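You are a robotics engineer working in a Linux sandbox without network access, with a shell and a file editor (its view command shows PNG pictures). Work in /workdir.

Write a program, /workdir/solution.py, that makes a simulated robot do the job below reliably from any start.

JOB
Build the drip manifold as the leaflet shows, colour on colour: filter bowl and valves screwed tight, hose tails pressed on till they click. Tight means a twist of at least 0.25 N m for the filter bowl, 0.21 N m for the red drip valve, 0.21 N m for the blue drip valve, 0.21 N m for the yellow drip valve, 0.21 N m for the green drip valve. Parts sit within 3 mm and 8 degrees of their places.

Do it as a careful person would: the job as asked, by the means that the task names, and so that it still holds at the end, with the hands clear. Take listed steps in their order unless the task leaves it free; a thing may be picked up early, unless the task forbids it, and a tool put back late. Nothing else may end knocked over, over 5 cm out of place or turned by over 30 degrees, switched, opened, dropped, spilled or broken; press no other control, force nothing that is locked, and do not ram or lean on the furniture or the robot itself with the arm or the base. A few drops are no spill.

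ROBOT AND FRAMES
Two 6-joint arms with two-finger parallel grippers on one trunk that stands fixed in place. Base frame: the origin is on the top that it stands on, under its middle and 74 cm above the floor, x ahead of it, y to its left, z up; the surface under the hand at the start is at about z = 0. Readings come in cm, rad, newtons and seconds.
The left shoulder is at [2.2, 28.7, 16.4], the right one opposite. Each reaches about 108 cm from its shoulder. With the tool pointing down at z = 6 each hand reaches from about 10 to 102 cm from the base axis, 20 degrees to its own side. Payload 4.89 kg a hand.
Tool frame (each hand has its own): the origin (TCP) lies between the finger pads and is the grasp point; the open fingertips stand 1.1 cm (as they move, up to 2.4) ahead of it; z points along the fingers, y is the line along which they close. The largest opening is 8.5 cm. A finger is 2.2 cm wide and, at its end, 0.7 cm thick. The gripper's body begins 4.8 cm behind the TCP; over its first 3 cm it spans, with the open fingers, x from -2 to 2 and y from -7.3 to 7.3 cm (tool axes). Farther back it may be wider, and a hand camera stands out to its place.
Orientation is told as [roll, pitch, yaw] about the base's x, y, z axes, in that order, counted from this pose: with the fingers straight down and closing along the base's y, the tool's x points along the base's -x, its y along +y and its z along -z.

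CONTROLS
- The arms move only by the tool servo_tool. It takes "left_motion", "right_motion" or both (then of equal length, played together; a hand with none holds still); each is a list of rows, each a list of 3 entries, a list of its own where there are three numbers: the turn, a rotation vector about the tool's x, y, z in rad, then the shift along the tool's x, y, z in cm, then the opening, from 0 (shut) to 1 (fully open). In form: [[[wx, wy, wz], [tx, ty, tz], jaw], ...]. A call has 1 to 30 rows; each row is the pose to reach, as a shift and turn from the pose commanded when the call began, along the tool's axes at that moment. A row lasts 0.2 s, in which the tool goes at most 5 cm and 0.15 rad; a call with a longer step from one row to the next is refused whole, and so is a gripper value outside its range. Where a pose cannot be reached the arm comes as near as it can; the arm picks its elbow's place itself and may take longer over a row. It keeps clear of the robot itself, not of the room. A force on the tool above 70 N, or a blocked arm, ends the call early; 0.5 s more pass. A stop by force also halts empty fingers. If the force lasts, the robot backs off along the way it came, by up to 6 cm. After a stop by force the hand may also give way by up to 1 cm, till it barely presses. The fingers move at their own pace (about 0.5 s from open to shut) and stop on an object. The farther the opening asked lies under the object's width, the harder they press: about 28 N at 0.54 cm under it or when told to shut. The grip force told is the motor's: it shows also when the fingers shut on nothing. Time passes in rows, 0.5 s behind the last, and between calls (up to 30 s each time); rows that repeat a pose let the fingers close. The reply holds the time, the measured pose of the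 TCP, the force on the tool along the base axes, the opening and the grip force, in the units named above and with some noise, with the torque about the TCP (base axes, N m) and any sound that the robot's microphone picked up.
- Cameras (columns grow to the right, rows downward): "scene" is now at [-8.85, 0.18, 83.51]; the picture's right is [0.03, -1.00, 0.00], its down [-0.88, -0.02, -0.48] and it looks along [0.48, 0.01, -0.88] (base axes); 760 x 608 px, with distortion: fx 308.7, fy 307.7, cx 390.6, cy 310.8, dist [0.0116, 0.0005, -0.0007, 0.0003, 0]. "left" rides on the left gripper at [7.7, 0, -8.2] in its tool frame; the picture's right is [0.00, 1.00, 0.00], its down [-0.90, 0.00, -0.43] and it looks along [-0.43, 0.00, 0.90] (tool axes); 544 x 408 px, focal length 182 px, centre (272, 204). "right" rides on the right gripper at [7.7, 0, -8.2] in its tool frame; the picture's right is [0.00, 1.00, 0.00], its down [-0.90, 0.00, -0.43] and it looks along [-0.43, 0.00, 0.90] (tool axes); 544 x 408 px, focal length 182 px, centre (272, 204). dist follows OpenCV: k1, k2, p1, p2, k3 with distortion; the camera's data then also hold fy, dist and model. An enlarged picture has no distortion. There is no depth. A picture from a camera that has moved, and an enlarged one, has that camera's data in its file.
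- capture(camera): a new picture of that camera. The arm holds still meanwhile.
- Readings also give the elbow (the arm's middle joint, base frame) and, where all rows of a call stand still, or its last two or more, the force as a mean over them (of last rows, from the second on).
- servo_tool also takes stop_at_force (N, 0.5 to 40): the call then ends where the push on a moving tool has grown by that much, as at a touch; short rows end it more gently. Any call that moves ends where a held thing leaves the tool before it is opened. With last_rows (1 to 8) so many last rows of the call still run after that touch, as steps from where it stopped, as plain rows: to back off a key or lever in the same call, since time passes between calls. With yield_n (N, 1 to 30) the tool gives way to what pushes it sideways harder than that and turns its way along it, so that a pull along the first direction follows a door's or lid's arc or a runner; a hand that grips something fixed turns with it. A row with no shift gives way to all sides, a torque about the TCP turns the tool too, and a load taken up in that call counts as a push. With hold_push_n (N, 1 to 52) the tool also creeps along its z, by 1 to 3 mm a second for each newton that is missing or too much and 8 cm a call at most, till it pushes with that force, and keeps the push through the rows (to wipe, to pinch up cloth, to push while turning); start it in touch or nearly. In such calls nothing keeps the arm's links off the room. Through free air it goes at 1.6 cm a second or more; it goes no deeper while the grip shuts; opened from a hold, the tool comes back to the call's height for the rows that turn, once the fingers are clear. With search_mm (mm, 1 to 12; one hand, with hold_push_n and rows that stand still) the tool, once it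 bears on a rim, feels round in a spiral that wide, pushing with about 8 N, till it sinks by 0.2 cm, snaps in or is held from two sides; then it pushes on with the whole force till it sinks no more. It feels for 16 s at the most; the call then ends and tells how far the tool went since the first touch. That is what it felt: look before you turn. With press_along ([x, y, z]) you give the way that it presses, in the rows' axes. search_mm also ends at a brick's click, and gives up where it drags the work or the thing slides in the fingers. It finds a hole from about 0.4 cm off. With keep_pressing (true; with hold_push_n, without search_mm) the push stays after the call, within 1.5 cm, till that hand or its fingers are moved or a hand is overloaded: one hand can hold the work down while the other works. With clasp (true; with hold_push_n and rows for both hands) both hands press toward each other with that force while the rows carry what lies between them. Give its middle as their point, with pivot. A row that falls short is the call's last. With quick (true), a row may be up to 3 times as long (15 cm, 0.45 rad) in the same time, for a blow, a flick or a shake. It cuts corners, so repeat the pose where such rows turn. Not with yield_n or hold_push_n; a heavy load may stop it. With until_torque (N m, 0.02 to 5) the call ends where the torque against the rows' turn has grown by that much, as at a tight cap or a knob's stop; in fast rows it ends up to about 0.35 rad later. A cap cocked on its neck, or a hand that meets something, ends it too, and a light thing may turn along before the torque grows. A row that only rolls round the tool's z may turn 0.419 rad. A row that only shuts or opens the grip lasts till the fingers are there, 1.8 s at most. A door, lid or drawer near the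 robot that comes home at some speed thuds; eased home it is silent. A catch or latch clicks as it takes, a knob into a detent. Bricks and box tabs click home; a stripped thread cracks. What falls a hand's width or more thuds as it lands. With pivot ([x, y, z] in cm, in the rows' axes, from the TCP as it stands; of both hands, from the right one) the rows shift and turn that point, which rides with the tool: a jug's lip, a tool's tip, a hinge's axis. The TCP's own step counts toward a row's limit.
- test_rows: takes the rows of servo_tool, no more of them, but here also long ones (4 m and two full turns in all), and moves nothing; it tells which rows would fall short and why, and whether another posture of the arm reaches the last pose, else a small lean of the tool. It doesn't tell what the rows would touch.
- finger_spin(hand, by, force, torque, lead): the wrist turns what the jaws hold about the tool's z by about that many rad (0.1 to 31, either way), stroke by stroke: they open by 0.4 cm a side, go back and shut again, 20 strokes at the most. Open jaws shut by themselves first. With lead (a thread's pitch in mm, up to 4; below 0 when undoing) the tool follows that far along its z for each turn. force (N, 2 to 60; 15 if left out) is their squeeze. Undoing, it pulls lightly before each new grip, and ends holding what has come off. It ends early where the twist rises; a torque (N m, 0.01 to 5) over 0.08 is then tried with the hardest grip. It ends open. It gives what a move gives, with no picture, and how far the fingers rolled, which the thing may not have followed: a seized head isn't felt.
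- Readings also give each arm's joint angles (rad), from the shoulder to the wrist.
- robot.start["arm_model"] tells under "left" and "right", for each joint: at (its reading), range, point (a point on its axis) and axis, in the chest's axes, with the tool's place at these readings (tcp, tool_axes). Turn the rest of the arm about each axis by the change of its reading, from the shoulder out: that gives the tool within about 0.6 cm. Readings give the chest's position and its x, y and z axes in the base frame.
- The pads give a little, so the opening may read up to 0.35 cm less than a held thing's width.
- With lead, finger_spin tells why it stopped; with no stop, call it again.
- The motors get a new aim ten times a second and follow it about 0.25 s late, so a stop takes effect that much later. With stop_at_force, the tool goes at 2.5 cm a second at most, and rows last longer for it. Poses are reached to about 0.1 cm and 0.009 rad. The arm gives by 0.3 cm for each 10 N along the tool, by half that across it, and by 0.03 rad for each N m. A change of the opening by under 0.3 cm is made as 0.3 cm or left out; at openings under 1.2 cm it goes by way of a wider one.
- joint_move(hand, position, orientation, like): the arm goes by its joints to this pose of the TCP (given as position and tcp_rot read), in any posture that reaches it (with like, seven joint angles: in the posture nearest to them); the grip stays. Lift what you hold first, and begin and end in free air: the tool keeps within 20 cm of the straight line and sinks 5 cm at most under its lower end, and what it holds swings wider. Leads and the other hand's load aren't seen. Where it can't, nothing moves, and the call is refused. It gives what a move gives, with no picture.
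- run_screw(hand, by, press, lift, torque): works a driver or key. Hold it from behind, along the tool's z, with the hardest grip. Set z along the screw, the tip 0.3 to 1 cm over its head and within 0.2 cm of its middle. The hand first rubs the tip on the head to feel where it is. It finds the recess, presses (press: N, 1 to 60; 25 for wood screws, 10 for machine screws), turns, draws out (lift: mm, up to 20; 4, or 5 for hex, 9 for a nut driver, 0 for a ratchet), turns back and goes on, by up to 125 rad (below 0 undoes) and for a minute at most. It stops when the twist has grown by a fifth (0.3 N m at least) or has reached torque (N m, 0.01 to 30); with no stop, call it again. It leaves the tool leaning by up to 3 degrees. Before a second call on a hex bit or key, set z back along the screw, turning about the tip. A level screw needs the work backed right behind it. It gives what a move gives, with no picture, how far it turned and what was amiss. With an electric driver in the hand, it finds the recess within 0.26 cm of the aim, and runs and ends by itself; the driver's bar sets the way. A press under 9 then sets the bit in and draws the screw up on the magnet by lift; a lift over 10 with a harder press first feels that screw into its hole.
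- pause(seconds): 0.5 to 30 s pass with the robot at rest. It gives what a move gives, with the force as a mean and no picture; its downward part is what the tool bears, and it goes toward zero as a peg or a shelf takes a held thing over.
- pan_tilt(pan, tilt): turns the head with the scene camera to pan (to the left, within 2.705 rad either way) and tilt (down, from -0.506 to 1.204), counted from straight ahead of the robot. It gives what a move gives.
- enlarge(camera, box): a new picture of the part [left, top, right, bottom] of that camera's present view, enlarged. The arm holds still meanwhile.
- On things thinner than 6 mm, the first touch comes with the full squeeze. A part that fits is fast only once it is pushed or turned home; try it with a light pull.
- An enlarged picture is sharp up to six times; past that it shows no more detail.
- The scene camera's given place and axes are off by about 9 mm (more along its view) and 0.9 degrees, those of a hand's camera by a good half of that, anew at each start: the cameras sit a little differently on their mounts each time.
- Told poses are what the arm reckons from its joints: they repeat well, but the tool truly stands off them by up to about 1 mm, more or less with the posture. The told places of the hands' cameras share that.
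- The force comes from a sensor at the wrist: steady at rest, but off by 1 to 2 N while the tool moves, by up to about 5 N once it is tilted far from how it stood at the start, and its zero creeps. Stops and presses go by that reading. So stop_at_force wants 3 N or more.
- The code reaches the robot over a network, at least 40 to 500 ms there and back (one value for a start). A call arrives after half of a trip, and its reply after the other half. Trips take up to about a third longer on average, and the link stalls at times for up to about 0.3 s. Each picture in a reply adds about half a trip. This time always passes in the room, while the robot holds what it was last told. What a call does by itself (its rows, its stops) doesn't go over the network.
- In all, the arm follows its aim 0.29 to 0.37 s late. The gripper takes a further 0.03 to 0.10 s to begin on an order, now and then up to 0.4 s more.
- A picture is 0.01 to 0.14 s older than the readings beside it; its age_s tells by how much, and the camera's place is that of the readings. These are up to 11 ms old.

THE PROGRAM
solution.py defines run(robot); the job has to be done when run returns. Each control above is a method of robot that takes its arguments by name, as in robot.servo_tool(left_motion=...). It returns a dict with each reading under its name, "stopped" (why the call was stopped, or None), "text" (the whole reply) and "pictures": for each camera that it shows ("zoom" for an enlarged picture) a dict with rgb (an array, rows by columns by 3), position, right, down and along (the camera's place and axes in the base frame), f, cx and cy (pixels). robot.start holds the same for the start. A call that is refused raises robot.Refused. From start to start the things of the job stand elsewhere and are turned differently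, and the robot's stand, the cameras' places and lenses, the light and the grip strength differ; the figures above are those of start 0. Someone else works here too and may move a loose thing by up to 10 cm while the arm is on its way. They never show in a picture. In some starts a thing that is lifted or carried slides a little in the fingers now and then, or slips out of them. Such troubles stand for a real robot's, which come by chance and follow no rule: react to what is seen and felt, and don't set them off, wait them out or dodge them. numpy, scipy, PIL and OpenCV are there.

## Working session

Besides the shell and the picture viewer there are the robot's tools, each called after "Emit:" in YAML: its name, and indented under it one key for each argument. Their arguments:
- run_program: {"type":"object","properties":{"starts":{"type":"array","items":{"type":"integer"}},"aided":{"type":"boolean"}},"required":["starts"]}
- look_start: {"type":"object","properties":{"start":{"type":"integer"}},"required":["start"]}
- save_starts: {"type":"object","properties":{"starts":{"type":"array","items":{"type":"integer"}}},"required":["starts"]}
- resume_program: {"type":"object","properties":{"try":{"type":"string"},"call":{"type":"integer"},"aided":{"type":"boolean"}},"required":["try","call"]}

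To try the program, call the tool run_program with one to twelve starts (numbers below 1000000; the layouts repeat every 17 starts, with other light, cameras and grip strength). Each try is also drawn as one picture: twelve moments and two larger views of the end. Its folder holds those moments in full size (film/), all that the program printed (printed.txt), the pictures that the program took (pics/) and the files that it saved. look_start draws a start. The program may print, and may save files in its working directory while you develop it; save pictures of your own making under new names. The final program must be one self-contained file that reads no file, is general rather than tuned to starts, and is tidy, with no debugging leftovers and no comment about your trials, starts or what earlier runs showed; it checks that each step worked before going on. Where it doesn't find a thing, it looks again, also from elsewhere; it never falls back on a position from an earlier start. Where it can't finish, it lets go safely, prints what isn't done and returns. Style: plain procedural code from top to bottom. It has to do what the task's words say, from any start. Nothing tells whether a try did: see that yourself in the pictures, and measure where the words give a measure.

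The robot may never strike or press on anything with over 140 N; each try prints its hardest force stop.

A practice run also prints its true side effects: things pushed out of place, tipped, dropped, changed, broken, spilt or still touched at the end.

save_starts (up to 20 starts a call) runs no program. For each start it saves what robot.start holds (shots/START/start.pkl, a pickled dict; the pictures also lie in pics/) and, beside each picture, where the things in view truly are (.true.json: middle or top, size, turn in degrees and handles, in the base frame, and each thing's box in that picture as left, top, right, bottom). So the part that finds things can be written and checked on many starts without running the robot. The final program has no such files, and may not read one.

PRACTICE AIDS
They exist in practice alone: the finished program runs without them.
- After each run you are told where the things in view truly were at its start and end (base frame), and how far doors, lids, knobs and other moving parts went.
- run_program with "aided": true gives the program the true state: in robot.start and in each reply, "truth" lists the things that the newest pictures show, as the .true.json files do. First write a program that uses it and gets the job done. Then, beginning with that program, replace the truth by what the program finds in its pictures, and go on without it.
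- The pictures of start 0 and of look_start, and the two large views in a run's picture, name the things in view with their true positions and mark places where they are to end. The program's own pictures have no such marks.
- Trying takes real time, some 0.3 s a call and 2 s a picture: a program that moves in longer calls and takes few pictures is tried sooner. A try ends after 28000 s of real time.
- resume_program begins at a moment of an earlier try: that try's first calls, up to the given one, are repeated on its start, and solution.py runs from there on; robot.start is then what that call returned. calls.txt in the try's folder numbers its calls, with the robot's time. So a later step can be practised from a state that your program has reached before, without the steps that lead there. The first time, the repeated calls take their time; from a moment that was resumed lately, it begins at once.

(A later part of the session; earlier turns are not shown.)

Emit:
run_program:
  starts: [400,401,402,403,404,405,406,407,408,409,410,411]

```text
start 400: the program ran to its end; ended at 1319 s after 849 calls; force stops 0; side effects: none; picture: runs/042_start400/film.png
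truly, at the start (base frame, cm): manifold board middle [32.3, 2.0, 4.0], turned -90.0 degrees; filter seal middle [44.8, 23.5, 1.9], turned -90.0 degrees; filter screen middle [31.2, 42.5, 3.7], turned -108.0 degrees; valve washer middle [36.8, 31.0, 1.9], turned -90.0 degrees; valve washer middle [36.8, 23.5, 1.9], turned -90.0 degrees; valve washer middle [29.8, 31.0, 1.9], turned -90.0 degrees; valve washer middle [29.8, 23.5, 1.9], turned -90.0 degrees; filter bowl middle [46.1, 46.7, 4.1], turned 12.0 degrees; red drip valve middle [42.6, -29.8, 3.8], turned -146.0 degrees; red hose tail middle [37.1, -26.5, 3.4], turned 77.0 degrees; blue drip valve middle [47.8, -18.7, 3.8], turned 116.0 degrees; blue hose tail middle [30.5, -27.9, 3.4], turned 126.0 degrees; yellow drip valve middle [46.9, -40.7, 3.8], turned 88.0 degrees; yellow hose tail middle [34.2, -20.8, 3.4], turned 29.0 degrees; green drip valve middle [34.3, -33.5, 3.8], turned 103.0 degrees; green hose tail middle [56.5, -26.6, 2.5], turned -100.0 degrees
truly, at the end (base frame, cm): manifold board middle [31.4, 1.3, 4.0], turned -89.0 degrees; filter seal middle [35.9, 8.1, 6.4], turned -77.0 degrees; filter screen middle [35.9, 8.0, 9.0], turned -46.0 degrees; valve washer middle [27.8, 11.1, 6.4], turned 30.0 degrees; valve washer middle [28.1, -2.1, 6.4], turned -165.0 degrees; valve washer middle [28.3, -8.7, 6.4], turned 179.0 degrees; valve washer middle [28.0, 4.5, 6.4], turned -15.0 degrees; filter bowl middle [35.9, 8.0, 10.0], turned 22.0 degrees; red drip valve middle [27.8, 11.1, 9.5], turned 9.0 degrees; red hose tail middle [27.8, 11.1, 13.1], turned 167.0 degrees; blue drip valve middle [28.0, 4.6, 9.5], turned 151.0 degrees; blue hose tail middle [28.0, 4.6, 13.1], turned -143.0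 degrees; yellow drip valve middle [28.1, -2.1, 9.5], turned 5.0 degrees; yellow hose tail middle [28.1, -2.0, 13.1], turned -45.0 degrees; green drip valve middle [28.3, -8.7, 9.5], turned 4.0 degrees; green hose tail middle [28.2, -8.6, 13.1], turned 126.0 degrees
Mounting the white screen.
Mounting the orange seal.
Mounting the black bowl.
Mounting the orange washer.
Mounting the orange washer.
Mounting the orange washer.
Mounting the orange washer.
Mounting the green valve.
Mounting the yellow valve.
Mounting the blue valve.
Mounting the red valve.
Mounting the green tail.
Mounting the yellow tail.
Mounting the blue tail.
Mounting the red tail.
The manifold is built.

start 401: the program ran to its end; ended at 1568 s after 972 calls; force stops 0; side effects: none; picture: runs/042_start401/film.png
truly, at the start (base frame, cm): manifold board middle [32.3, 12.0, 4.0], turned -90.0 degrees; filter seal middle [44.8, 33.5, 1.9], turned -90.0 degrees; valve washer middle [36.8, 41.0, 1.9], turned -90.0 degrees; valve washer middle [36.8, 33.5, 1.9], turned -90.0 degrees; valve washer middle [29.8, 41.0, 1.9], turned -90.0 degrees; valve washer middle [29.8, 33.5, 1.9], turned -90.0 degrees; filter bowl middle [44.8, 56.9, 4.0], turned 109.0 degrees; red drip valve middle [47.8, -21.3, 3.8], turned -7.0 degrees; red hose tail middle [38.6, -10.4, 3.4], turned -8.0 degrees; blue drip valve middle [48.2, -5.4, 3.8], turned -107.0 degrees; blue hose tail middle [30.5, -27.7, 3.4], turned -171.0 degrees; yellow drip valve middle [55.5, -31.3, 1.7], turned 85.0 degrees; yellow hose tail middle [30.5, -8.4, 3.4], turned -21.0 degrees; green drip valve middle [44.7, -14.6, 3.8], turned -90.0 degrees; green hose tail middle [38.0, -21.8, 3.4], turned -66.0 degrees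; jar sealer switch middle [89.5, 26.0, 15.8], turned to -0.0 degrees (shut 0.0, open 50.0)
truly, at the end (base frame, cm): manifold board middle [32.6, 12.1, 4.0], turned -91.0 degrees; filter seal middle [37.2, 18.7, 6.4], turned -91.0 degrees; valve washer middle [29.3, 22.0, 6.4], turned -2.0 degrees; filter bowl middle [37.2, 18.7, 10.0], turned 127.0 degrees; red drip valve middle [29.3, 22.0, 9.5], turned 32.0 degrees; red hose tail middle [29.3, 22.1, 13.1], turned 70.0 degrees; blue drip valve middle [29.1, 15.4, 9.5], turned -42.0 degrees; blue hose tail middle [29.2, 15.5, 13.1], turned -78.0 degrees; yellow drip valve middle [29.1, 8.8, 9.5], turned -10.0 degrees; yellow hose tail middle [29.1, 8.9, 13.1], turned -138.0 degrees; green drip valve middle [29.0, 2.3, 9.5], turned -175.0 degrees; green hose tail middle [29.0, 2.3, 13.1], turned -168.0 degrees; brown shorts middle [31.1, -48.2, 3.2], its own corners (two of the hem, then the upper outer ends) [[26.8, -44.3, 0.1], [28.8, -55.0, 0.1], [31.6, -56.1, 2.3], [22.5, -45.0, 0.1]], the middle of its top edge [32.4, -56.2, 5.1], 21% lying open; filter parts board middle [33.3, 42.0, 1.1], turned -90.0 degrees
truly, parts that move: jar sealer switch turns from 0 (shut) to 50 (open) degrees: -0 at the start, -0 to -0 on the way, -0 at the end
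Mounting the white screen.
Mounting the orange seal.
Mounting the black bowl.
Mounting the orange washer.
Mounting the orange washer.
Mounting the orange washer.
Mounting the orange washer.
Mounting the green valve.
Mounting the yellow valve.
Mounting the blue valve.
Mounting the red valve.
Mounting the green tail.
Mounting the yellow tail.
Mounting the blue tail.
Mounting the red tail.
Setback: the fingers missed it
The manifold is built.

start 402: the program ran to its end; ended at 1249 s after 860 calls; force stops 0; side effects: none; picture: runs/042_start402/film.png
truly, at the start (base frame, cm): manifold board middle [32.3, 2.0, 4.0], turned -90.0 degrees; filter seal middle [44.8, 23.5, 1.9], turned -90.0 degrees; filter screen middle [42.0, 33.8, 3.7], turned 101.0 degrees; valve washer middle [36.8, 31.0, 1.9], turned -90.0 degrees; valve washer middle [36.8, 23.5, 1.9], turned -90.0 degrees; valve washer middle [29.8, 31.0, 1.9], turned -90.0 degrees; valve washer middle [29.8, 23.5, 1.9], turned -90.0 degrees; filter bowl middle [45.8, 47.3, 4.0], turned 91.0 degrees; red drip valve middle [32.4, -32.2, 3.8], turned -13.0 degrees; red hose tail middle [29.9, -25.3, 3.4], turned 105.0 degrees; blue drip valve middle [47.7, -9.7, 2.9], turned 174.0 degrees; blue hose tail middle [46.5, -21.3, 3.4], turned -1.0 degrees; yellow drip valve middle [46.5, -40.3, 3.8], turned -157.0 degrees; yellow hose tail middle [29.8, -18.7, 3.4], turned -68.0 degrees; green drip valve middle [54.9, -27.5, 1.5], turned -105.0 degrees; green hose tail middle [38.0, -28.4, 3.4], turned 180.0 degrees
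truly, at the end (base frame, cm): manifold board middle [32.6, 2.6, 4.0], turned -88.0 degrees; filter seal middle [37.0, 9.4, 6.4], turned -78.0 degrees; filter screen middle [36.9, 9.3, 9.0], turned -165.0 degrees; valve washer middle [29.4, -0.9, 6.4], turned 174.0 degrees; valve washer middle [29.6, -7.5, 6.4], turned -164.0 degrees; valve washer middle [28.8, 12.3, 6.4], turned 46.0 degrees; filter bowl middle [36.9, 9.3, 10.0], turned 128.0 degrees; red drip valve middle [28.9, 12.3, 9.5], turned 38.0 degrees; red hose tail middle [28.8, 12.3, 13.1], turned -178.0 degrees; blue drip valve middle [29.1, 5.8, 9.5], turned 163.0 degrees; blue hose tail middle [29.1, 5.7, 13.1], turned 77.0 degrees; yellow drip valve middle [29.4, -0.8, 9.5], turned 150.0 degrees; yellow hose tail middle [29.3, -0.9, 13.1], turned 159.0 degrees; green drip valve middle [29.6, -7.5, 9.5], turned -22.0 degrees; green hose tail middle [29.6, -7.5, 13.1], turned 92.0 degrees; brown shorts middle [31.1, -58.2, 3.2], its own corners (two of the hem, then the upper outer ends) [[26.8, -54.3, 0.1], [28.8, -65.0, 0.1], [31.6, -66.1, 2.3], [22.5, -55.0, 0.1]], the middle of its top edge [32.4, -66.2, 5.1], 21% lying open
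Mounting the white screen.
Mounting the orange seal.
Mounting the black bowl.
Mounting the orange washer.
Mounting the orange washer.
Mounting the orange washer.
Mounting the orange washer.
Mounting the green valve.
Mounting the yellow valve.
Mounting the blue valve.
Mounting the red valve.
Mounting the green tail.
Mounting the yellow tail.
Mounting the blue tail.
Mounting the red tail.
The manifold is built.

start 403: the program ran to its end; ended at 1376 s after 950 calls; force stops 0; side effects: none; picture: runs/042_start403/film.png
truly, at the start (base frame, cm): manifold board middle [32.4, 3.0, 4.0], turned -89.0 degrees; filter seal middle [44.8, 23.5, 1.9], turned -90.0 degrees; filter screen middle [51.3, 43.0, 2.8], turned 41.0 degrees; valve washer middle [36.8, 31.0, 1.9], turned -90.0 degrees; valve washer middle [36.8, 23.5, 1.9], turned -90.0 degrees; valve washer middle [29.8, 31.0, 1.9], turned -90.0 degrees; valve washer middle [29.8, 23.5, 1.9], turned -90.0 degrees; filter bowl middle [51.7, 35.4, 3.9], turned -72.0 degrees; red drip valve middle [32.9, -29.2, 3.8], turned 145.0 degrees; red hose tail middle [30.2, -17.8, 3.4], turned 108.0 degrees; blue drip valve middle [43.7, -8.5, 1.4], turned 157.0 degrees; blue hose tail middle [32.4, -41.4, 3.4], turned -45.0 degrees; yellow drip valve middle [44.7, -47.5, 1.4], turned 24.0 degrees; yellow hose tail middle [41.1, -19.6, 3.4], turned 170.0 degrees; green drip valve middle [37.8, -39.4, 3.8], turned -17.0 degrees; green hose tail middle [39.5, -28.3, 3.4], turned -149.0 degrees
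truly, at the end (base frame, cm): manifold board middle [32.4, 3.2, 4.0], turned -89.0 degrees; filter seal middle [36.9, 9.9, 6.4], turned -48.0 degrees; filter screen middle [36.9, 9.9, 9.0], turned 56.0 degrees; valve washer middle [29.0, 6.5, 6.4], turned -30.0 degrees; valve washer middle [29.2, -6.7, 6.4], turned -136.0 degrees; valve washer middle [28.9, 13.1, 6.4], turned 30.0 degrees; valve washer middle [29.2, -0.2, 6.4], turned -135.0 degrees; filter bowl middle [36.9, 9.9, 10.0], turned 9.0 degrees; red drip valve middle [28.9, 13.2, 9.5], turned -149.0 degrees; red hose tail middle [28.9, 13.1, 13.1], turned 168.0 degrees; blue drip valve middle [29.0, 6.4, 9.5], turned -31.0 degrees; blue hose tail middle [29.0, 6.5, 13.1], turned 76.0 degrees; yellow drip valve middle [29.1, 0.0, 9.5], turned 160.0 degrees; yellow hose tail middle [29.1, -0.1, 13.1], turned 66.0 degrees; green drip valve middle [29.2, -6.6, 9.5], turned 170.0 degrees; green hose tail middle [29.2, -6.7, 13.1], turned 122.0 degrees
Mounting the white screen.
Mounting the orange seal.
Mounting the black bowl.
Mounting the orange washer.
Mounting the orange washer.
Mounting the orange washer.
Mounting the orange washer.
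Mounting the green valve.
Mounting the yellow valve.
Mounting the blue valve.
Mounting the red valve.
Mounting the green tail.
Mounting the yellow tail.
Mounting the blue tail.
Mounting the red tail.
The manifold is built.

start 404: the program ran to its end; ended at 1902 s after 988 calls; force stops 0; side effects: none; picture: runs/042_start404/film.png
truly, at the start (base frame, cm): manifold board middle [32.3, 2.0, 4.0], turned -90.0 degrees; filter seal middle [43.9, 23.6, 1.9], turned -91.0 degrees; filter screen middle [32.3, 39.0, 3.7], turned 175.0 degrees; valve washer middle [36.0, 31.3, 1.9], turned -91.0 degrees; valve washer middle [35.9, 23.8, 1.9], turned -91.0 degrees; valve washer middle [29.0, 31.5, 1.9], turned -91.0 degrees; valve washer middle [28.9, 24.0, 1.9], turned -91.0 degrees; filter bowl middle [50.9, 38.6, 4.0], turned 68.0 degrees; red drip valve middle [38.8, -31.5, 3.8], turned 84.0 degrees; red hose tail middle [40.5, -16.8, 3.4], turned 100.0 degrees; blue drip valve middle [46.5, -9.2, 1.4], turned -130.0 degrees; blue hose tail middle [37.9, -46.5, 1.4], turned 4.0 degrees; yellow drip valve middle [55.9, -41.2, 1.4], turned 114.0 degrees; yellow hose tail middle [29.9, -15.2, 3.4], turned -4.0 degrees; green drip valve middle [55.3, -30.9, 1.5], turned -123.0 degrees; green hose tail middle [32.1, -31.2, 3.4], turned -169.0 degrees
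truly, at the end (base frame, cm): manifold board middle [32.4, 1.9, 4.0], turned -89.0 degrees; filter seal middle [36.7, 8.5, 6.4], turned -83.0 degrees; filter screen middle [36.8, 8.5, 9.0], turned -109.0 degrees; valve washer middle [29.1, -8.1, 6.4], turned 179.0 degrees; valve washer middle [29.0, -1.5, 6.4], turned -168.0 degrees; valve washer middle [28.8, 11.7, 6.4], turned 26.0 degrees; valve washer middle [28.9, 5.0, 6.4], turned -15.0 degrees; filter bowl middle [36.8, 8.6, 10.0], turned 134.0 degrees; red drip valve middle [28.7, 11.8, 9.5], turned -165.0 degrees; red hose tail middle [28.8, 11.7, 13.1], turned -139.0 degrees; blue drip valve middle [28.9, 5.2, 9.5], turned 150.0 degrees; blue hose tail middle [28.9, 5.1, 13.1], turned 56.0 degrees; yellow drip valve middle [29.0, -1.4, 9.5], turned 159.0 degrees; yellow hose tail middle [29.0, -1.5, 13.1], turned -156.0 degrees; green drip valve middle [29.1, -8.2, 9.5], turned -9.0 degrees; green hose tail middle [29.1, -8.1, 13.1], turned 102.0 degrees
Mounting the white screen.
Mounting the orange seal.
Mounting the black bowl.
Mounting the orange washer.
Mounting the orange washer.
Mounting the orange washer.
Mounting the orange washer.
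Mounting the green valve.
Mounting the yellow valve.
Mounting the blue valve.
Mounting the red valve.
Mounting the green tail.
Mounting the yellow tail.
Mounting the blue tail.
Mounting the red tail.
The manifold is built.

start 405: the program ran to its end; ended at 1362 s after 864 calls; force stops 0; side effects: none; picture: runs/042_start405/film.png
truly, at the start (base frame, cm): manifold board middle [32.3, 12.0, 4.0], turned -90.0 degrees; filter seal middle [44.8, 33.5, 1.9], turned -90.0 degrees; filter screen middle [49.3, 39.7, 3.7], turned 15.0 degrees; valve washer middle [36.8, 41.0, 1.9], turned -90.0 degrees; valve washer middle [36.8, 33.5, 1.9], turned -90.0 degrees; valve washer middle [29.8, 41.0, 1.9], turned -90.0 degrees; valve washer middle [29.8, 33.5, 1.9], turned -90.0 degrees; filter bowl middle [33.3, 51.6, 4.3], turned -4.0 degrees; red drip valve middle [45.6, -17.8, 3.8], turned -153.0 degrees; red hose tail middle [31.7, -15.5, 3.4], turned 44.0 degrees; blue drip valve middle [48.4, -8.9, 3.8], turned -176.0 degrees; blue hose tail middle [38.4, -20.8, 3.4], turned -14.0 degrees; yellow drip valve middle [41.7, -30.6, 3.8], turned -35.0 degrees; yellow hose tail middle [39.4, -8.2, 3.4], turned -26.0 degrees; green drip valve middle [30.6, -26.9, 3.8], turned -52.0 degrees; green hose tail middle [48.5, -28.1, 3.4], turned 49.0 degrees
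truly, at the end (base frame, cm): manifold board middle [32.3, 11.9, 4.0], turned -88.0 degrees; filter seal middle [36.5, 18.7, 6.4], turned -91.0 degrees; filter screen middle [36.6, 18.7, 9.0], turned 90.0 degrees; valve washer middle [29.0, 8.4, 6.4], turned 166.0 degrees; valve washer middle [29.3, 1.9, 6.4], turned 167.0 degrees; valve washer middle [28.5, 21.6, 6.4], turned 16.0 degrees; filter bowl middle [36.6, 18.7, 10.0], turned 32.0 degrees; red drip valve middle [28.5, 21.6, 9.5], turned 5.0 degrees; red hose tail middle [28.5, 21.6, 13.1], turned 107.0 degrees; blue drip valve middle [28.8, 15.1, 9.5], turned 177.0 degrees; blue hose tail middle [28.8, 15.0, 13.1], turned 64.0 degrees; yellow drip valve middle [29.0, 8.5, 9.5], turned -177.0 degrees; yellow hose tail middle [29.0, 8.4, 13.1], turned -143.0 degrees; green drip valve middle [29.3, 1.9, 9.5], turned -178.0 degrees; green hose tail middle [29.3, 1.9, 13.1], turned -39.0 degrees; brown shorts middle [31.1, -48.2, 3.2], its own corners (two of the hem, then the upper outer ends) [[26.8, -44.3, 0.1], [28.8, -55.0, 0.1], [31.6, -56.1, 2.3], [22.5, -45.0, 0.1]], the middle of its top edge [32.4, -56.2, 5.1], 21% lying open
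Mounting the white screen.
Mounting the orange seal.
Mounting the black bowl.
Mounting the orange washer.
Mounting the orange washer.
Mounting the orange washer.
Mounting the orange washer.
Mounting the green valve.
Mounting the yellow valve.
Mounting the blue valve.
Mounting the red valve.
Mounting the green tail.
Mounting the yellow tail.
Mounting the blue tail.
Mounting the red tail.
The manifold is built.

start 406: the program ran to its end; ended at 1572 s after 922 calls; force stops 0; side effects: none; picture: runs/042_start406/film.png
truly, at the start (base frame, cm): manifold board middle [32.3, 12.0, 4.0], turned -90.0 degrees; filter seal middle [44.8, 33.5, 1.9], turned -90.0 degrees; filter screen middle [54.0, 54.7, 1.4], turned -89.0 degrees; valve washer middle [36.8, 41.0, 1.9], turned -90.0 degrees; valve washer middle [36.8, 33.5, 1.9], turned -90.0 degrees; valve washer middle [29.8, 41.0, 1.9], turned -90.0 degrees; valve washer middle [29.8, 33.5, 1.9], turned -90.0 degrees; filter bowl middle [39.4, 48.0, 4.3], turned -91.0 degrees; red drip valve middle [47.0, -22.6, 3.8], turned 16.0 degrees; red hose tail middle [41.8, -11.2, 3.4], turned -19.0 degrees; blue drip valve middle [44.8, 17.6, 2.9], turned -38.0 degrees; blue hose tail middle [54.2, -32.5, 1.5], turned -120.0 degrees; yellow drip valve middle [42.2, -28.9, 3.8], turned -12.0 degrees; yellow hose tail middle [37.5, -5.7, 3.4], turned -3.0 degrees; green drip valve middle [47.3, -12.8, 3.8], turned 78.0 degrees; green hose tail middle [30.6, -31.8, 3.4], turned -136.0 degrees
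truly, at the end (base frame, cm): manifold board middle [32.0, 11.7, 4.0], turned -89.0 degrees; filter seal middle [36.4, 18.4, 6.4], turned -87.0 degrees; filter screen middle [36.4, 18.4, 9.0], turned -21.0 degrees; valve washer middle [28.8, 8.3, 6.4], turned 165.0 degrees; valve washer middle [28.8, 1.7, 6.4], turned 164.0 degrees; valve washer middle [28.4, 21.4, 6.4], turned 1.0 degrees; valve washer middle [28.6, 14.9, 6.4], turned 75.0 degrees; filter bowl middle [36.5, 18.4, 10.0], turned -38.0 degrees; red drip valve middle [28.4, 21.6, 9.5], turned -174.0 degrees; red hose tail middle [28.4, 21.5, 13.1], turned 43.0 degrees; blue drip valve middle [28.5, 14.8, 9.5], turned -31.0 degrees; blue hose tail middle [28.6, 14.9, 13.1], turned -163.0 degrees; yellow drip valve middle [28.7, 8.4, 9.5], turned -171.0 degrees; yellow hose tail middle [28.7, 8.3, 13.1], turned 179.0 degrees; green drip valve middle [28.9, 1.6, 9.5], turned -5.0 degrees; green hose tail middle [28.9, 1.7, 13.1], turned 135.0 degrees
Mounting the white screen.
Mounting the orange seal.
Mounting the black bowl.
Mounting the orange washer.
Mounting the orange washer.
Mounting the orange washer.
Mounting the orange washer.
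Mounting the green valve.
Mounting the yellow valve.
Mounting the blue valve.
Mounting the red valve.
Mounting the green tail.
Mounting the yellow tail.
Mounting the blue tail.
Mounting the red tail.
The manifold is built.

start 407: the program ran to its end; ended at 1556 s after 879 calls; force stops 0; side effects: none; picture: runs/042_start407/film.png
truly, at the start (base frame, cm): manifold board middle [32.3, 12.0, 4.0], turned -90.0 degrees; filter seal middle [45.1, 33.6, 1.9], turned -90.0 degrees; filter screen middle [49.6, 52.1, 3.7], turned 135.0 degrees; valve washer middle [37.0, 41.1, 1.9], turned -90.0 degrees; valve washer middle [37.1, 33.6, 1.9], turned -90.0 degrees; valve washer middle [30.0, 41.0, 1.9], turned -90.0 degrees; valve washer middle [30.1, 33.5, 1.9], turned -90.0 degrees; filter bowl middle [38.0, 53.7, 4.3], turned 87.0 degrees; red drip valve middle [54.8, -25.2, 1.4], turned 57.0 degrees; red hose tail middle [34.4, -12.7, 3.4], turned -136.0 degrees; blue drip valve middle [47.9, -8.7, 3.8], turned -38.0 degrees; blue hose tail middle [36.0, -24.5, 3.4], turned 138.0 degrees; yellow drip valve middle [41.3, -29.6, 3.8], turned 85.0 degrees; yellow hose tail middle [38.4, -6.4, 3.4], turned 115.0 degrees; green drip valve middle [44.7, -14.6, 3.8], turned -90.0 degrees; green hose tail middle [30.4, -28.4, 3.4], turned -168.0 degrees
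truly, at the end (base frame, cm): manifold board middle [31.5, 11.2, 4.0], turned -93.0 degrees; filter seal middle [36.5, 17.5, 6.4], turned -93.0 degrees; filter screen middle [36.5, 17.5, 9.0], turned -169.0 degrees; valve washer middle [28.0, 8.2, 6.4], turned 160.0 degrees; valve washer middle [27.6, 1.5, 6.4], turned 160.0 degrees; valve washer middle [28.8, 21.2, 6.4], turned 10.0 degrees; filter bowl middle [36.5, 17.5, 10.0], turned 120.0 degrees; red drip valve middle [28.8, 21.2, 9.5], turned 19.0 degrees; red hose tail middle [28.7, 21.3, 13.1], turned -80.0 degrees; blue drip valve middle [28.3, 14.7, 9.5], turned -36.0 degrees; blue hose tail middle [28.3, 14.7, 13.1], turned -150.0 degrees; yellow drip valve middle [27.9, 8.1, 9.5], turned -18.0 degrees; yellow hose tail middle [27.9, 8.1, 13.1], turned -69.0 degrees; green drip valve middle [27.6, 1.6, 9.5], turned 153.0 degrees; green hose tail middle [27.6, 1.5, 13.1], turned 99.0 degrees; brown shorts middle [31.1, -48.2, 3.2], its own corners (two of the hem, then the upper outer ends) [[26.8, -44.3, 0.1], [28.8, -55.0, 0.1], [31.6, -56.1, 2.3], [22.5, -45.0, 0.1]], the middle of its top edge [32.4, -56.2, 5.1], 21% lying open
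Mounting the white screen.
Mounting the orange seal.
Mounting the black bowl.
Mounting the orange washer.
Mounting the orange washer.
Mounting the orange washer.
Mounting the orange washer.
Mounting the green valve.
Mounting the yellow valve.
Mounting the blue valve.
Mounting the red valve.
Mounting the green tail.
Mounting the yellow tail.
Mounting the blue tail.
Mounting the red tail.
The manifold is built.

start 408: the program ran to its end; ended at 1744 s after 983 calls; force stops 0; side effects: none; picture: runs/042_start408/film.png
truly, at the start (base frame, cm): manifold board middle [32.3, 2.0, 4.0], turned -90.0 degrees; filter seal middle [44.8, 23.5, 1.9], turned -90.0 degrees; filter screen middle [42.7, 37.3, 3.7], turned 103.0 degrees; valve washer middle [36.8, 31.0, 1.9], turned -90.0 degrees; valve washer middle [36.8, 23.5, 1.9], turned -90.0 degrees; valve washer middle [29.8, 31.0, 1.9], turned -90.0 degrees; valve washer middle [29.8, 23.5, 1.9], turned -90.0 degrees; filter bowl middle [33.6, 38.4, 4.3], turned -16.0 degrees; red drip valve middle [52.6, -47.5, 1.4], turned 114.0 degrees; red hose tail middle [40.7, -20.1, 3.4], turned 106.0 degrees; blue drip valve middle [45.6, 14.1, 2.9], turned 167.0 degrees; blue hose tail middle [38.8, -46.7, 1.5], turned -9.0 degrees; yellow drip valve middle [35.7, -33.9, 3.8], turned -76.0 degrees; yellow hose tail middle [35.1, -25.7, 3.4], turned 65.0 degrees; green drip valve middle [46.0, -24.0, 3.8], turned 160.0 degrees; green hose tail middle [52.8, -31.7, 1.4], turned -99.0 degrees
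truly, at the end (base frame, cm): manifold board middle [32.1, 3.4, 4.0], turned -93.0 degrees; filter seal middle [37.1, 9.8, 6.4], turned -85.0 degrees; filter screen middle [37.0, 9.8, 9.0], turned 174.0 degrees; valve washer middle [28.6, 0.3, 6.4], turned 176.0 degrees; valve washer middle [28.3, -6.3, 6.4], turned -174.0 degrees; valve washer middle [28.9, 6.9, 6.4], turned -34.0 degrees; valve washer middle [29.3, 13.4, 6.4], turned 41.0 degrees; filter bowl middle [37.1, 9.8, 10.0], turned 49.0 degrees; red drip valve middle [29.2, 13.4, 9.5], turned 18.0 degrees; red hose tail middle [29.2, 13.5, 13.1], turned 178.0 degrees; blue drip valve middle [28.9, 6.9, 9.5], turned 144.0 degrees; blue hose tail middle [28.9, 6.9, 13.1], turned 30.0 degrees; yellow drip valve middle [28.6, 0.4, 9.5], turned 168.0 degrees; yellow hose tail middle [28.6, 0.3, 13.1], turned -27.0 degrees; green drip valve middle [28.2, -6.4, 9.5], turned -32.0 degrees; green hose tail middle [28.3, -6.3, 13.1], turned -80.0 degrees
Mounting the white screen.
Mounting the orange seal.
Mounting the black bowl.
Mounting the orange washer.
Mounting the orange washer.
Mounting the orange washer.
Mounting the orange washer.
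Mounting the green valve.
Mounting the yellow valve.
Mounting the blue valve.
Mounting the red valve.
Mounting the green tail.
Mounting the yellow tail.
Mounting the blue tail.
Mounting the red tail.
The manifold is built.

start 409: the program ran to its end; ended at 1759 s after 963 calls; force stops 0; side effects: none; picture: runs/042_start409/film.png
truly, at the start (base frame, cm): manifold board middle [32.3, 12.0, 4.0], turned -90.0 degrees; filter seal middle [44.8, 33.5, 1.9], turned -90.0 degrees; filter screen middle [41.7, 52.3, 3.7], turned 167.0 degrees; valve washer middle [36.8, 41.0, 1.9], turned -90.0 degrees; valve washer middle [36.8, 33.5, 1.9], turned -90.0 degrees; valve washer middle [29.8, 41.0, 1.9], turned -90.0 degrees; valve washer middle [29.8, 33.5, 1.9], turned -90.0 degrees; filter bowl middle [50.7, 57.0, 3.8], turned 8.0 degrees; red drip valve middle [52.1, -37.2, 1.5], turned -165.0 degrees; red hose tail middle [32.4, -12.4, 3.4], turned -123.0 degrees; blue drip valve middle [46.3, 3.2, 2.9], turned 171.0 degrees; blue hose tail middle [44.1, -23.8, 3.4], turned 156.0 degrees; yellow drip valve middle [41.6, -36.4, 1.4], turned 16.0 degrees; yellow hose tail middle [40.2, -6.0, 3.4], turned 177.0 degrees; green drip valve middle [57.0, -22.9, 1.4], turned 135.0 degrees; green hose tail middle [32.7, -22.1, 3.4], turned -77.0 degrees
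truly, at the end (base frame, cm): manifold board middle [32.2, 11.9, 4.0], turned -90.0 degrees; filter seal middle [36.7, 18.5, 6.4], turned -82.0 degrees; filter screen middle [36.8, 18.5, 9.0], turned -122.0 degrees; valve washer middle [28.8, 21.7, 6.4], turned -1.0 degrees; valve washer middle [28.8, 8.6, 6.4], turned 164.0 degrees; valve washer middle [28.8, 15.2, 6.4], turned 59.0 degrees; valve washer middle [28.8, 2.0, 6.4], turned 163.0 degrees; filter bowl middle [36.8, 18.5, 10.0], turned 53.0 degrees; red drip valve middle [28.8, 21.9, 9.5], turned -155.0 degrees; red hose tail middle [28.8, 21.8, 13.1], turned -63.0 degrees; blue drip valve middle [28.8, 15.3, 9.5], turned 147.0 degrees; blue hose tail middle [28.8, 15.2, 13.1], turned -130.0 degrees; yellow drip valve middle [28.8, 8.7, 9.5], turned 158.0 degrees; yellow hose tail middle [28.8, 8.6, 13.1], turned 13.0 degrees; green drip valve middle [28.8, 1.9, 9.5], turned -4.0 degrees; green hose tail middle [28.8, 2.0, 13.1], turned 170.0 degrees
Mounting the white screen.
Mounting the orange seal.
Mounting the black bowl.
Mounting the orange washer.
Mounting the orange washer.
Mounting the orange washer.
Mounting the orange washer.
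Mounting the green valve.
Mounting the yellow valve.
Mounting the blue valve.
Mounting the red valve.
Mounting the green tail.
Mounting the yellow tail.
Mounting the blue tail.
Mounting the red tail.
The manifold is built.

start 410: the program ran to its end; ended at 1629 s after 888 calls; force stops 0; side effects: none; picture: runs/042_start410/film.png
truly, at the start (base frame, cm): manifold board middle [32.3, 2.0, 4.0], turned -90.0 degrees; filter seal middle [44.8, 23.5, 1.9], turned -90.0 degrees; filter screen middle [49.0, 34.0, 3.7], turned 70.0 degrees; valve washer middle [36.8, 31.0, 1.9], turned -90.0 degrees; valve washer middle [36.8, 23.5, 1.9], turned -90.0 degrees; valve washer middle [29.8, 31.0, 1.9], turned -90.0 degrees; valve washer middle [29.8, 23.5, 1.9], turned -90.0 degrees; filter bowl middle [40.6, 47.1, 4.0], turned 179.0 degrees; red drip valve middle [44.2, -29.9, 3.8], turned 11.0 degrees; red hose tail middle [27.9, -24.9, 3.4], turned 21.0 degrees; blue drip valve middle [47.6, 3.2, 2.9], turned -105.0 degrees; blue hose tail middle [30.5, -40.2, 3.4], turned -62.0 degrees; yellow drip valve middle [48.0, -37.4, 3.8], turned 40.0 degrees; yellow hose tail middle [42.9, -24.6, 3.4], turned 151.0 degrees; green drip valve middle [39.3, -41.3, 3.8], turned -30.0 degrees; green hose tail middle [41.8, -34.9, 3.4], turned -87.0 degrees
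truly, at the end (base frame, cm): manifold board middle [32.8, 1.6, 4.0], turned -91.0 degrees; filter seal middle [37.4, 8.1, 6.4], turned -64.0 degrees; filter screen middle [37.4, 8.1, 9.0], turned 161.0 degrees; valve washer middle [29.2, -8.3, 6.4], turned 178.0 degrees; valve washer middle [29.3, -1.7, 6.4], turned -167.0 degrees; valve washer middle [29.6, 11.5, 6.4], turned 27.0 degrees; valve washer middle [29.4, 5.0, 6.4], turned -17.0 degrees; filter bowl middle [37.5, 8.1, 10.0], turned -147.0 degrees; red drip valve middle [29.5, 11.6, 9.5], turned -163.0 degrees; red hose tail middle [29.5, 11.6, 13.1], turned 96.0 degrees; blue drip valve middle [29.4, 5.0, 9.5], turned 170.0 degrees; blue hose tail middle [29.4, 5.0, 13.1], turned 37.0 degrees; yellow drip valve middle [29.3, -1.7, 9.5], turned -31.0 degrees; yellow hose tail middle [29.3, -1.6, 13.1], turned 60.0 degrees; green drip valve middle [29.2, -8.2, 9.5], turned 170.0 degrees; green hose tail middle [29.2, -8.2, 13.1], turned -166.0 degrees
Mounting the white screen.
Mounting the orange seal.
Mounting the black bowl.
Mounting the orange washer.
Mounting the orange washer.
Mounting the orange washer.
Mounting the orange washer.
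Mounting the green valve.
Mounting the yellow valve.
Mounting the blue valve.
Mounting the red valve.
Mounting the green tail.
Mounting the yellow tail.
Mounting the blue tail.
Setback: the fingers missed it
Mounting the red tail.
The manifold is built.

start 411: the program ran to its end; ended at 1470 s after 954 calls; force stops 0; side effects: none; picture: runs/042_start411/film.png
truly, at the start (base frame, cm): manifold board middle [32.3, 12.0, 4.0], turned -90.0 degrees; filter seal middle [44.8, 33.5, 1.9], turned -90.0 degrees; filter screen middle [49.5, 54.8, 3.7], turned -44.0 degrees; valve washer middle [36.8, 41.0, 1.9], turned -90.0 degrees; valve washer middle [36.8, 33.5, 1.9], turned -90.0 degrees; valve washer middle [29.8, 41.0, 1.9], turned -90.0 degrees; valve washer middle [29.8, 33.5, 1.9], turned -90.0 degrees; filter bowl middle [36.2, 51.2, 4.3], turned 105.0 degrees; red drip valve middle [56.4, -25.1, 1.5], turned -140.0 degrees; red hose tail middle [29.7, -16.6, 3.4], turned -67.0 degrees; blue drip valve middle [45.6, 11.5, 2.9], turned 95.0 degrees; blue hose tail middle [33.7, -25.4, 3.4], turned -19.0 degrees; yellow drip valve middle [42.9, -29.8, 3.8], turned -166.0 degrees; yellow hose tail middle [36.1, -10.7, 3.4], turned 8.0 degrees; green drip valve middle [55.6, -17.3, 1.4], turned 89.0 degrees; green hose tail middle [36.8, -19.3, 3.4], turned -19.0 degrees
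truly, at the end (base frame, cm): manifold board middle [31.7, 11.0, 4.0], turned -91.0 degrees; filter seal middle [36.3, 17.5, 6.4], turned -92.0 degrees; filter screen middle [36.4, 17.5, 9.0], turned 15.0 degrees; valve washer middle [28.5, 20.9, 6.4], turned 13.0 degrees; valve washer middle [28.1, 1.1, 6.4], turned 163.0 degrees; valve washer middle [28.3, 7.7, 6.4], turned 148.0 degrees; valve washer middle [28.4, 14.3, 6.4], turned 73.0 degrees; filter bowl middle [36.4, 17.5, 10.0], turned 139.0 degrees; red drip valve middle [28.4, 21.0, 9.5], turned -146.0 degrees; red hose tail middle [28.5, 20.9, 13.1], turned -7.0 degrees; blue drip valve middle [28.4, 14.4, 9.5], turned 128.0 degrees; blue hose tail middle [28.4, 14.3, 13.1], turned 56.0 degrees; yellow drip valve middle [28.3, 7.8, 9.5], turned 158.0 degrees; yellow hose tail middle [28.3, 7.7, 13.1], turned -112.0 degrees; green drip valve middle [28.2, 1.0, 9.5], turned 3.0 degrees; green hose tail middle [28.2, 1.1, 13.1], turned -124.0 degrees
Mounting the white screen.
Mounting the orange seal.
Mounting the black bowl.
Mounting the orange washer.
Mounting the orange washer.
Mounting the orange washer.
Mounting the orange washer.
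Mounting the green valve.
Setback: it is no longer where it was
Mounting the yellow valve.
Mounting the blue valve.
Mounting the red valve.
Mounting the green tail.
Mounting the yellow tail.
Mounting the blue tail.
Mounting the red tail.
The manifold is built.
```

```bash
cd /workdir; diff solution.py /tmp/solution_v40.py && echo same; grep -nE "open\(|pickle|truth|imwrite|imread|import " solution.py; grep -nE "print\(" solution.py; grep -niE "trial|earlier run|debug|TODO" solution.py; awk 'length>120' solution.py | wc -l; sed -n 1,30p solution.py
```

```text
same
6:from functools import lru_cache
7:from types import SimpleNamespace
9:import cv2
10:import numpy as np
11:from scipy.spatial.transform import Rotation
1719:            print(f"Setback: {setback}")
1737:        print("Not done: the whole manifold, since the board or the leaflet was not found.")
1740:        print(f"Mounting the {step[1]} {step[0]}.")
1746:    print(f"Not done: {', '.join(missing)}." if missing else "The manifold is built.")
0
"""Builds the drip manifold: screen, seal, bowl, washers, valves, hose tails.

Lengths are in cm, angles in rad. Every part is a solid of revolution whose pose is
found by fitting its outline and its colours to the pictures of the hand cameras.
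"""
from functools import lru_cache
from types import SimpleNamespace

import cv2
import numpy as np
from scipy.spatial.transform import Rotation

# ---------------------------------------------------------------- geometry

UP = np.array([0.0, 0.0, 1.0])
DOWN = np.diag([-1.0, 1.0, -1.0])
COLOURS = ("green", "yellow", "blue", "red")


def turn(vector):
    return Rotation.from_rotvec(vector).as_matrix()


def unit(vector):
    return vector / (np.linalg.norm(vector, axis=-1, keepdims=True) + 1e-12)


def angle_between(a, b):
    return float(np.arccos(np.clip(a @ b, -1, 1)))
```

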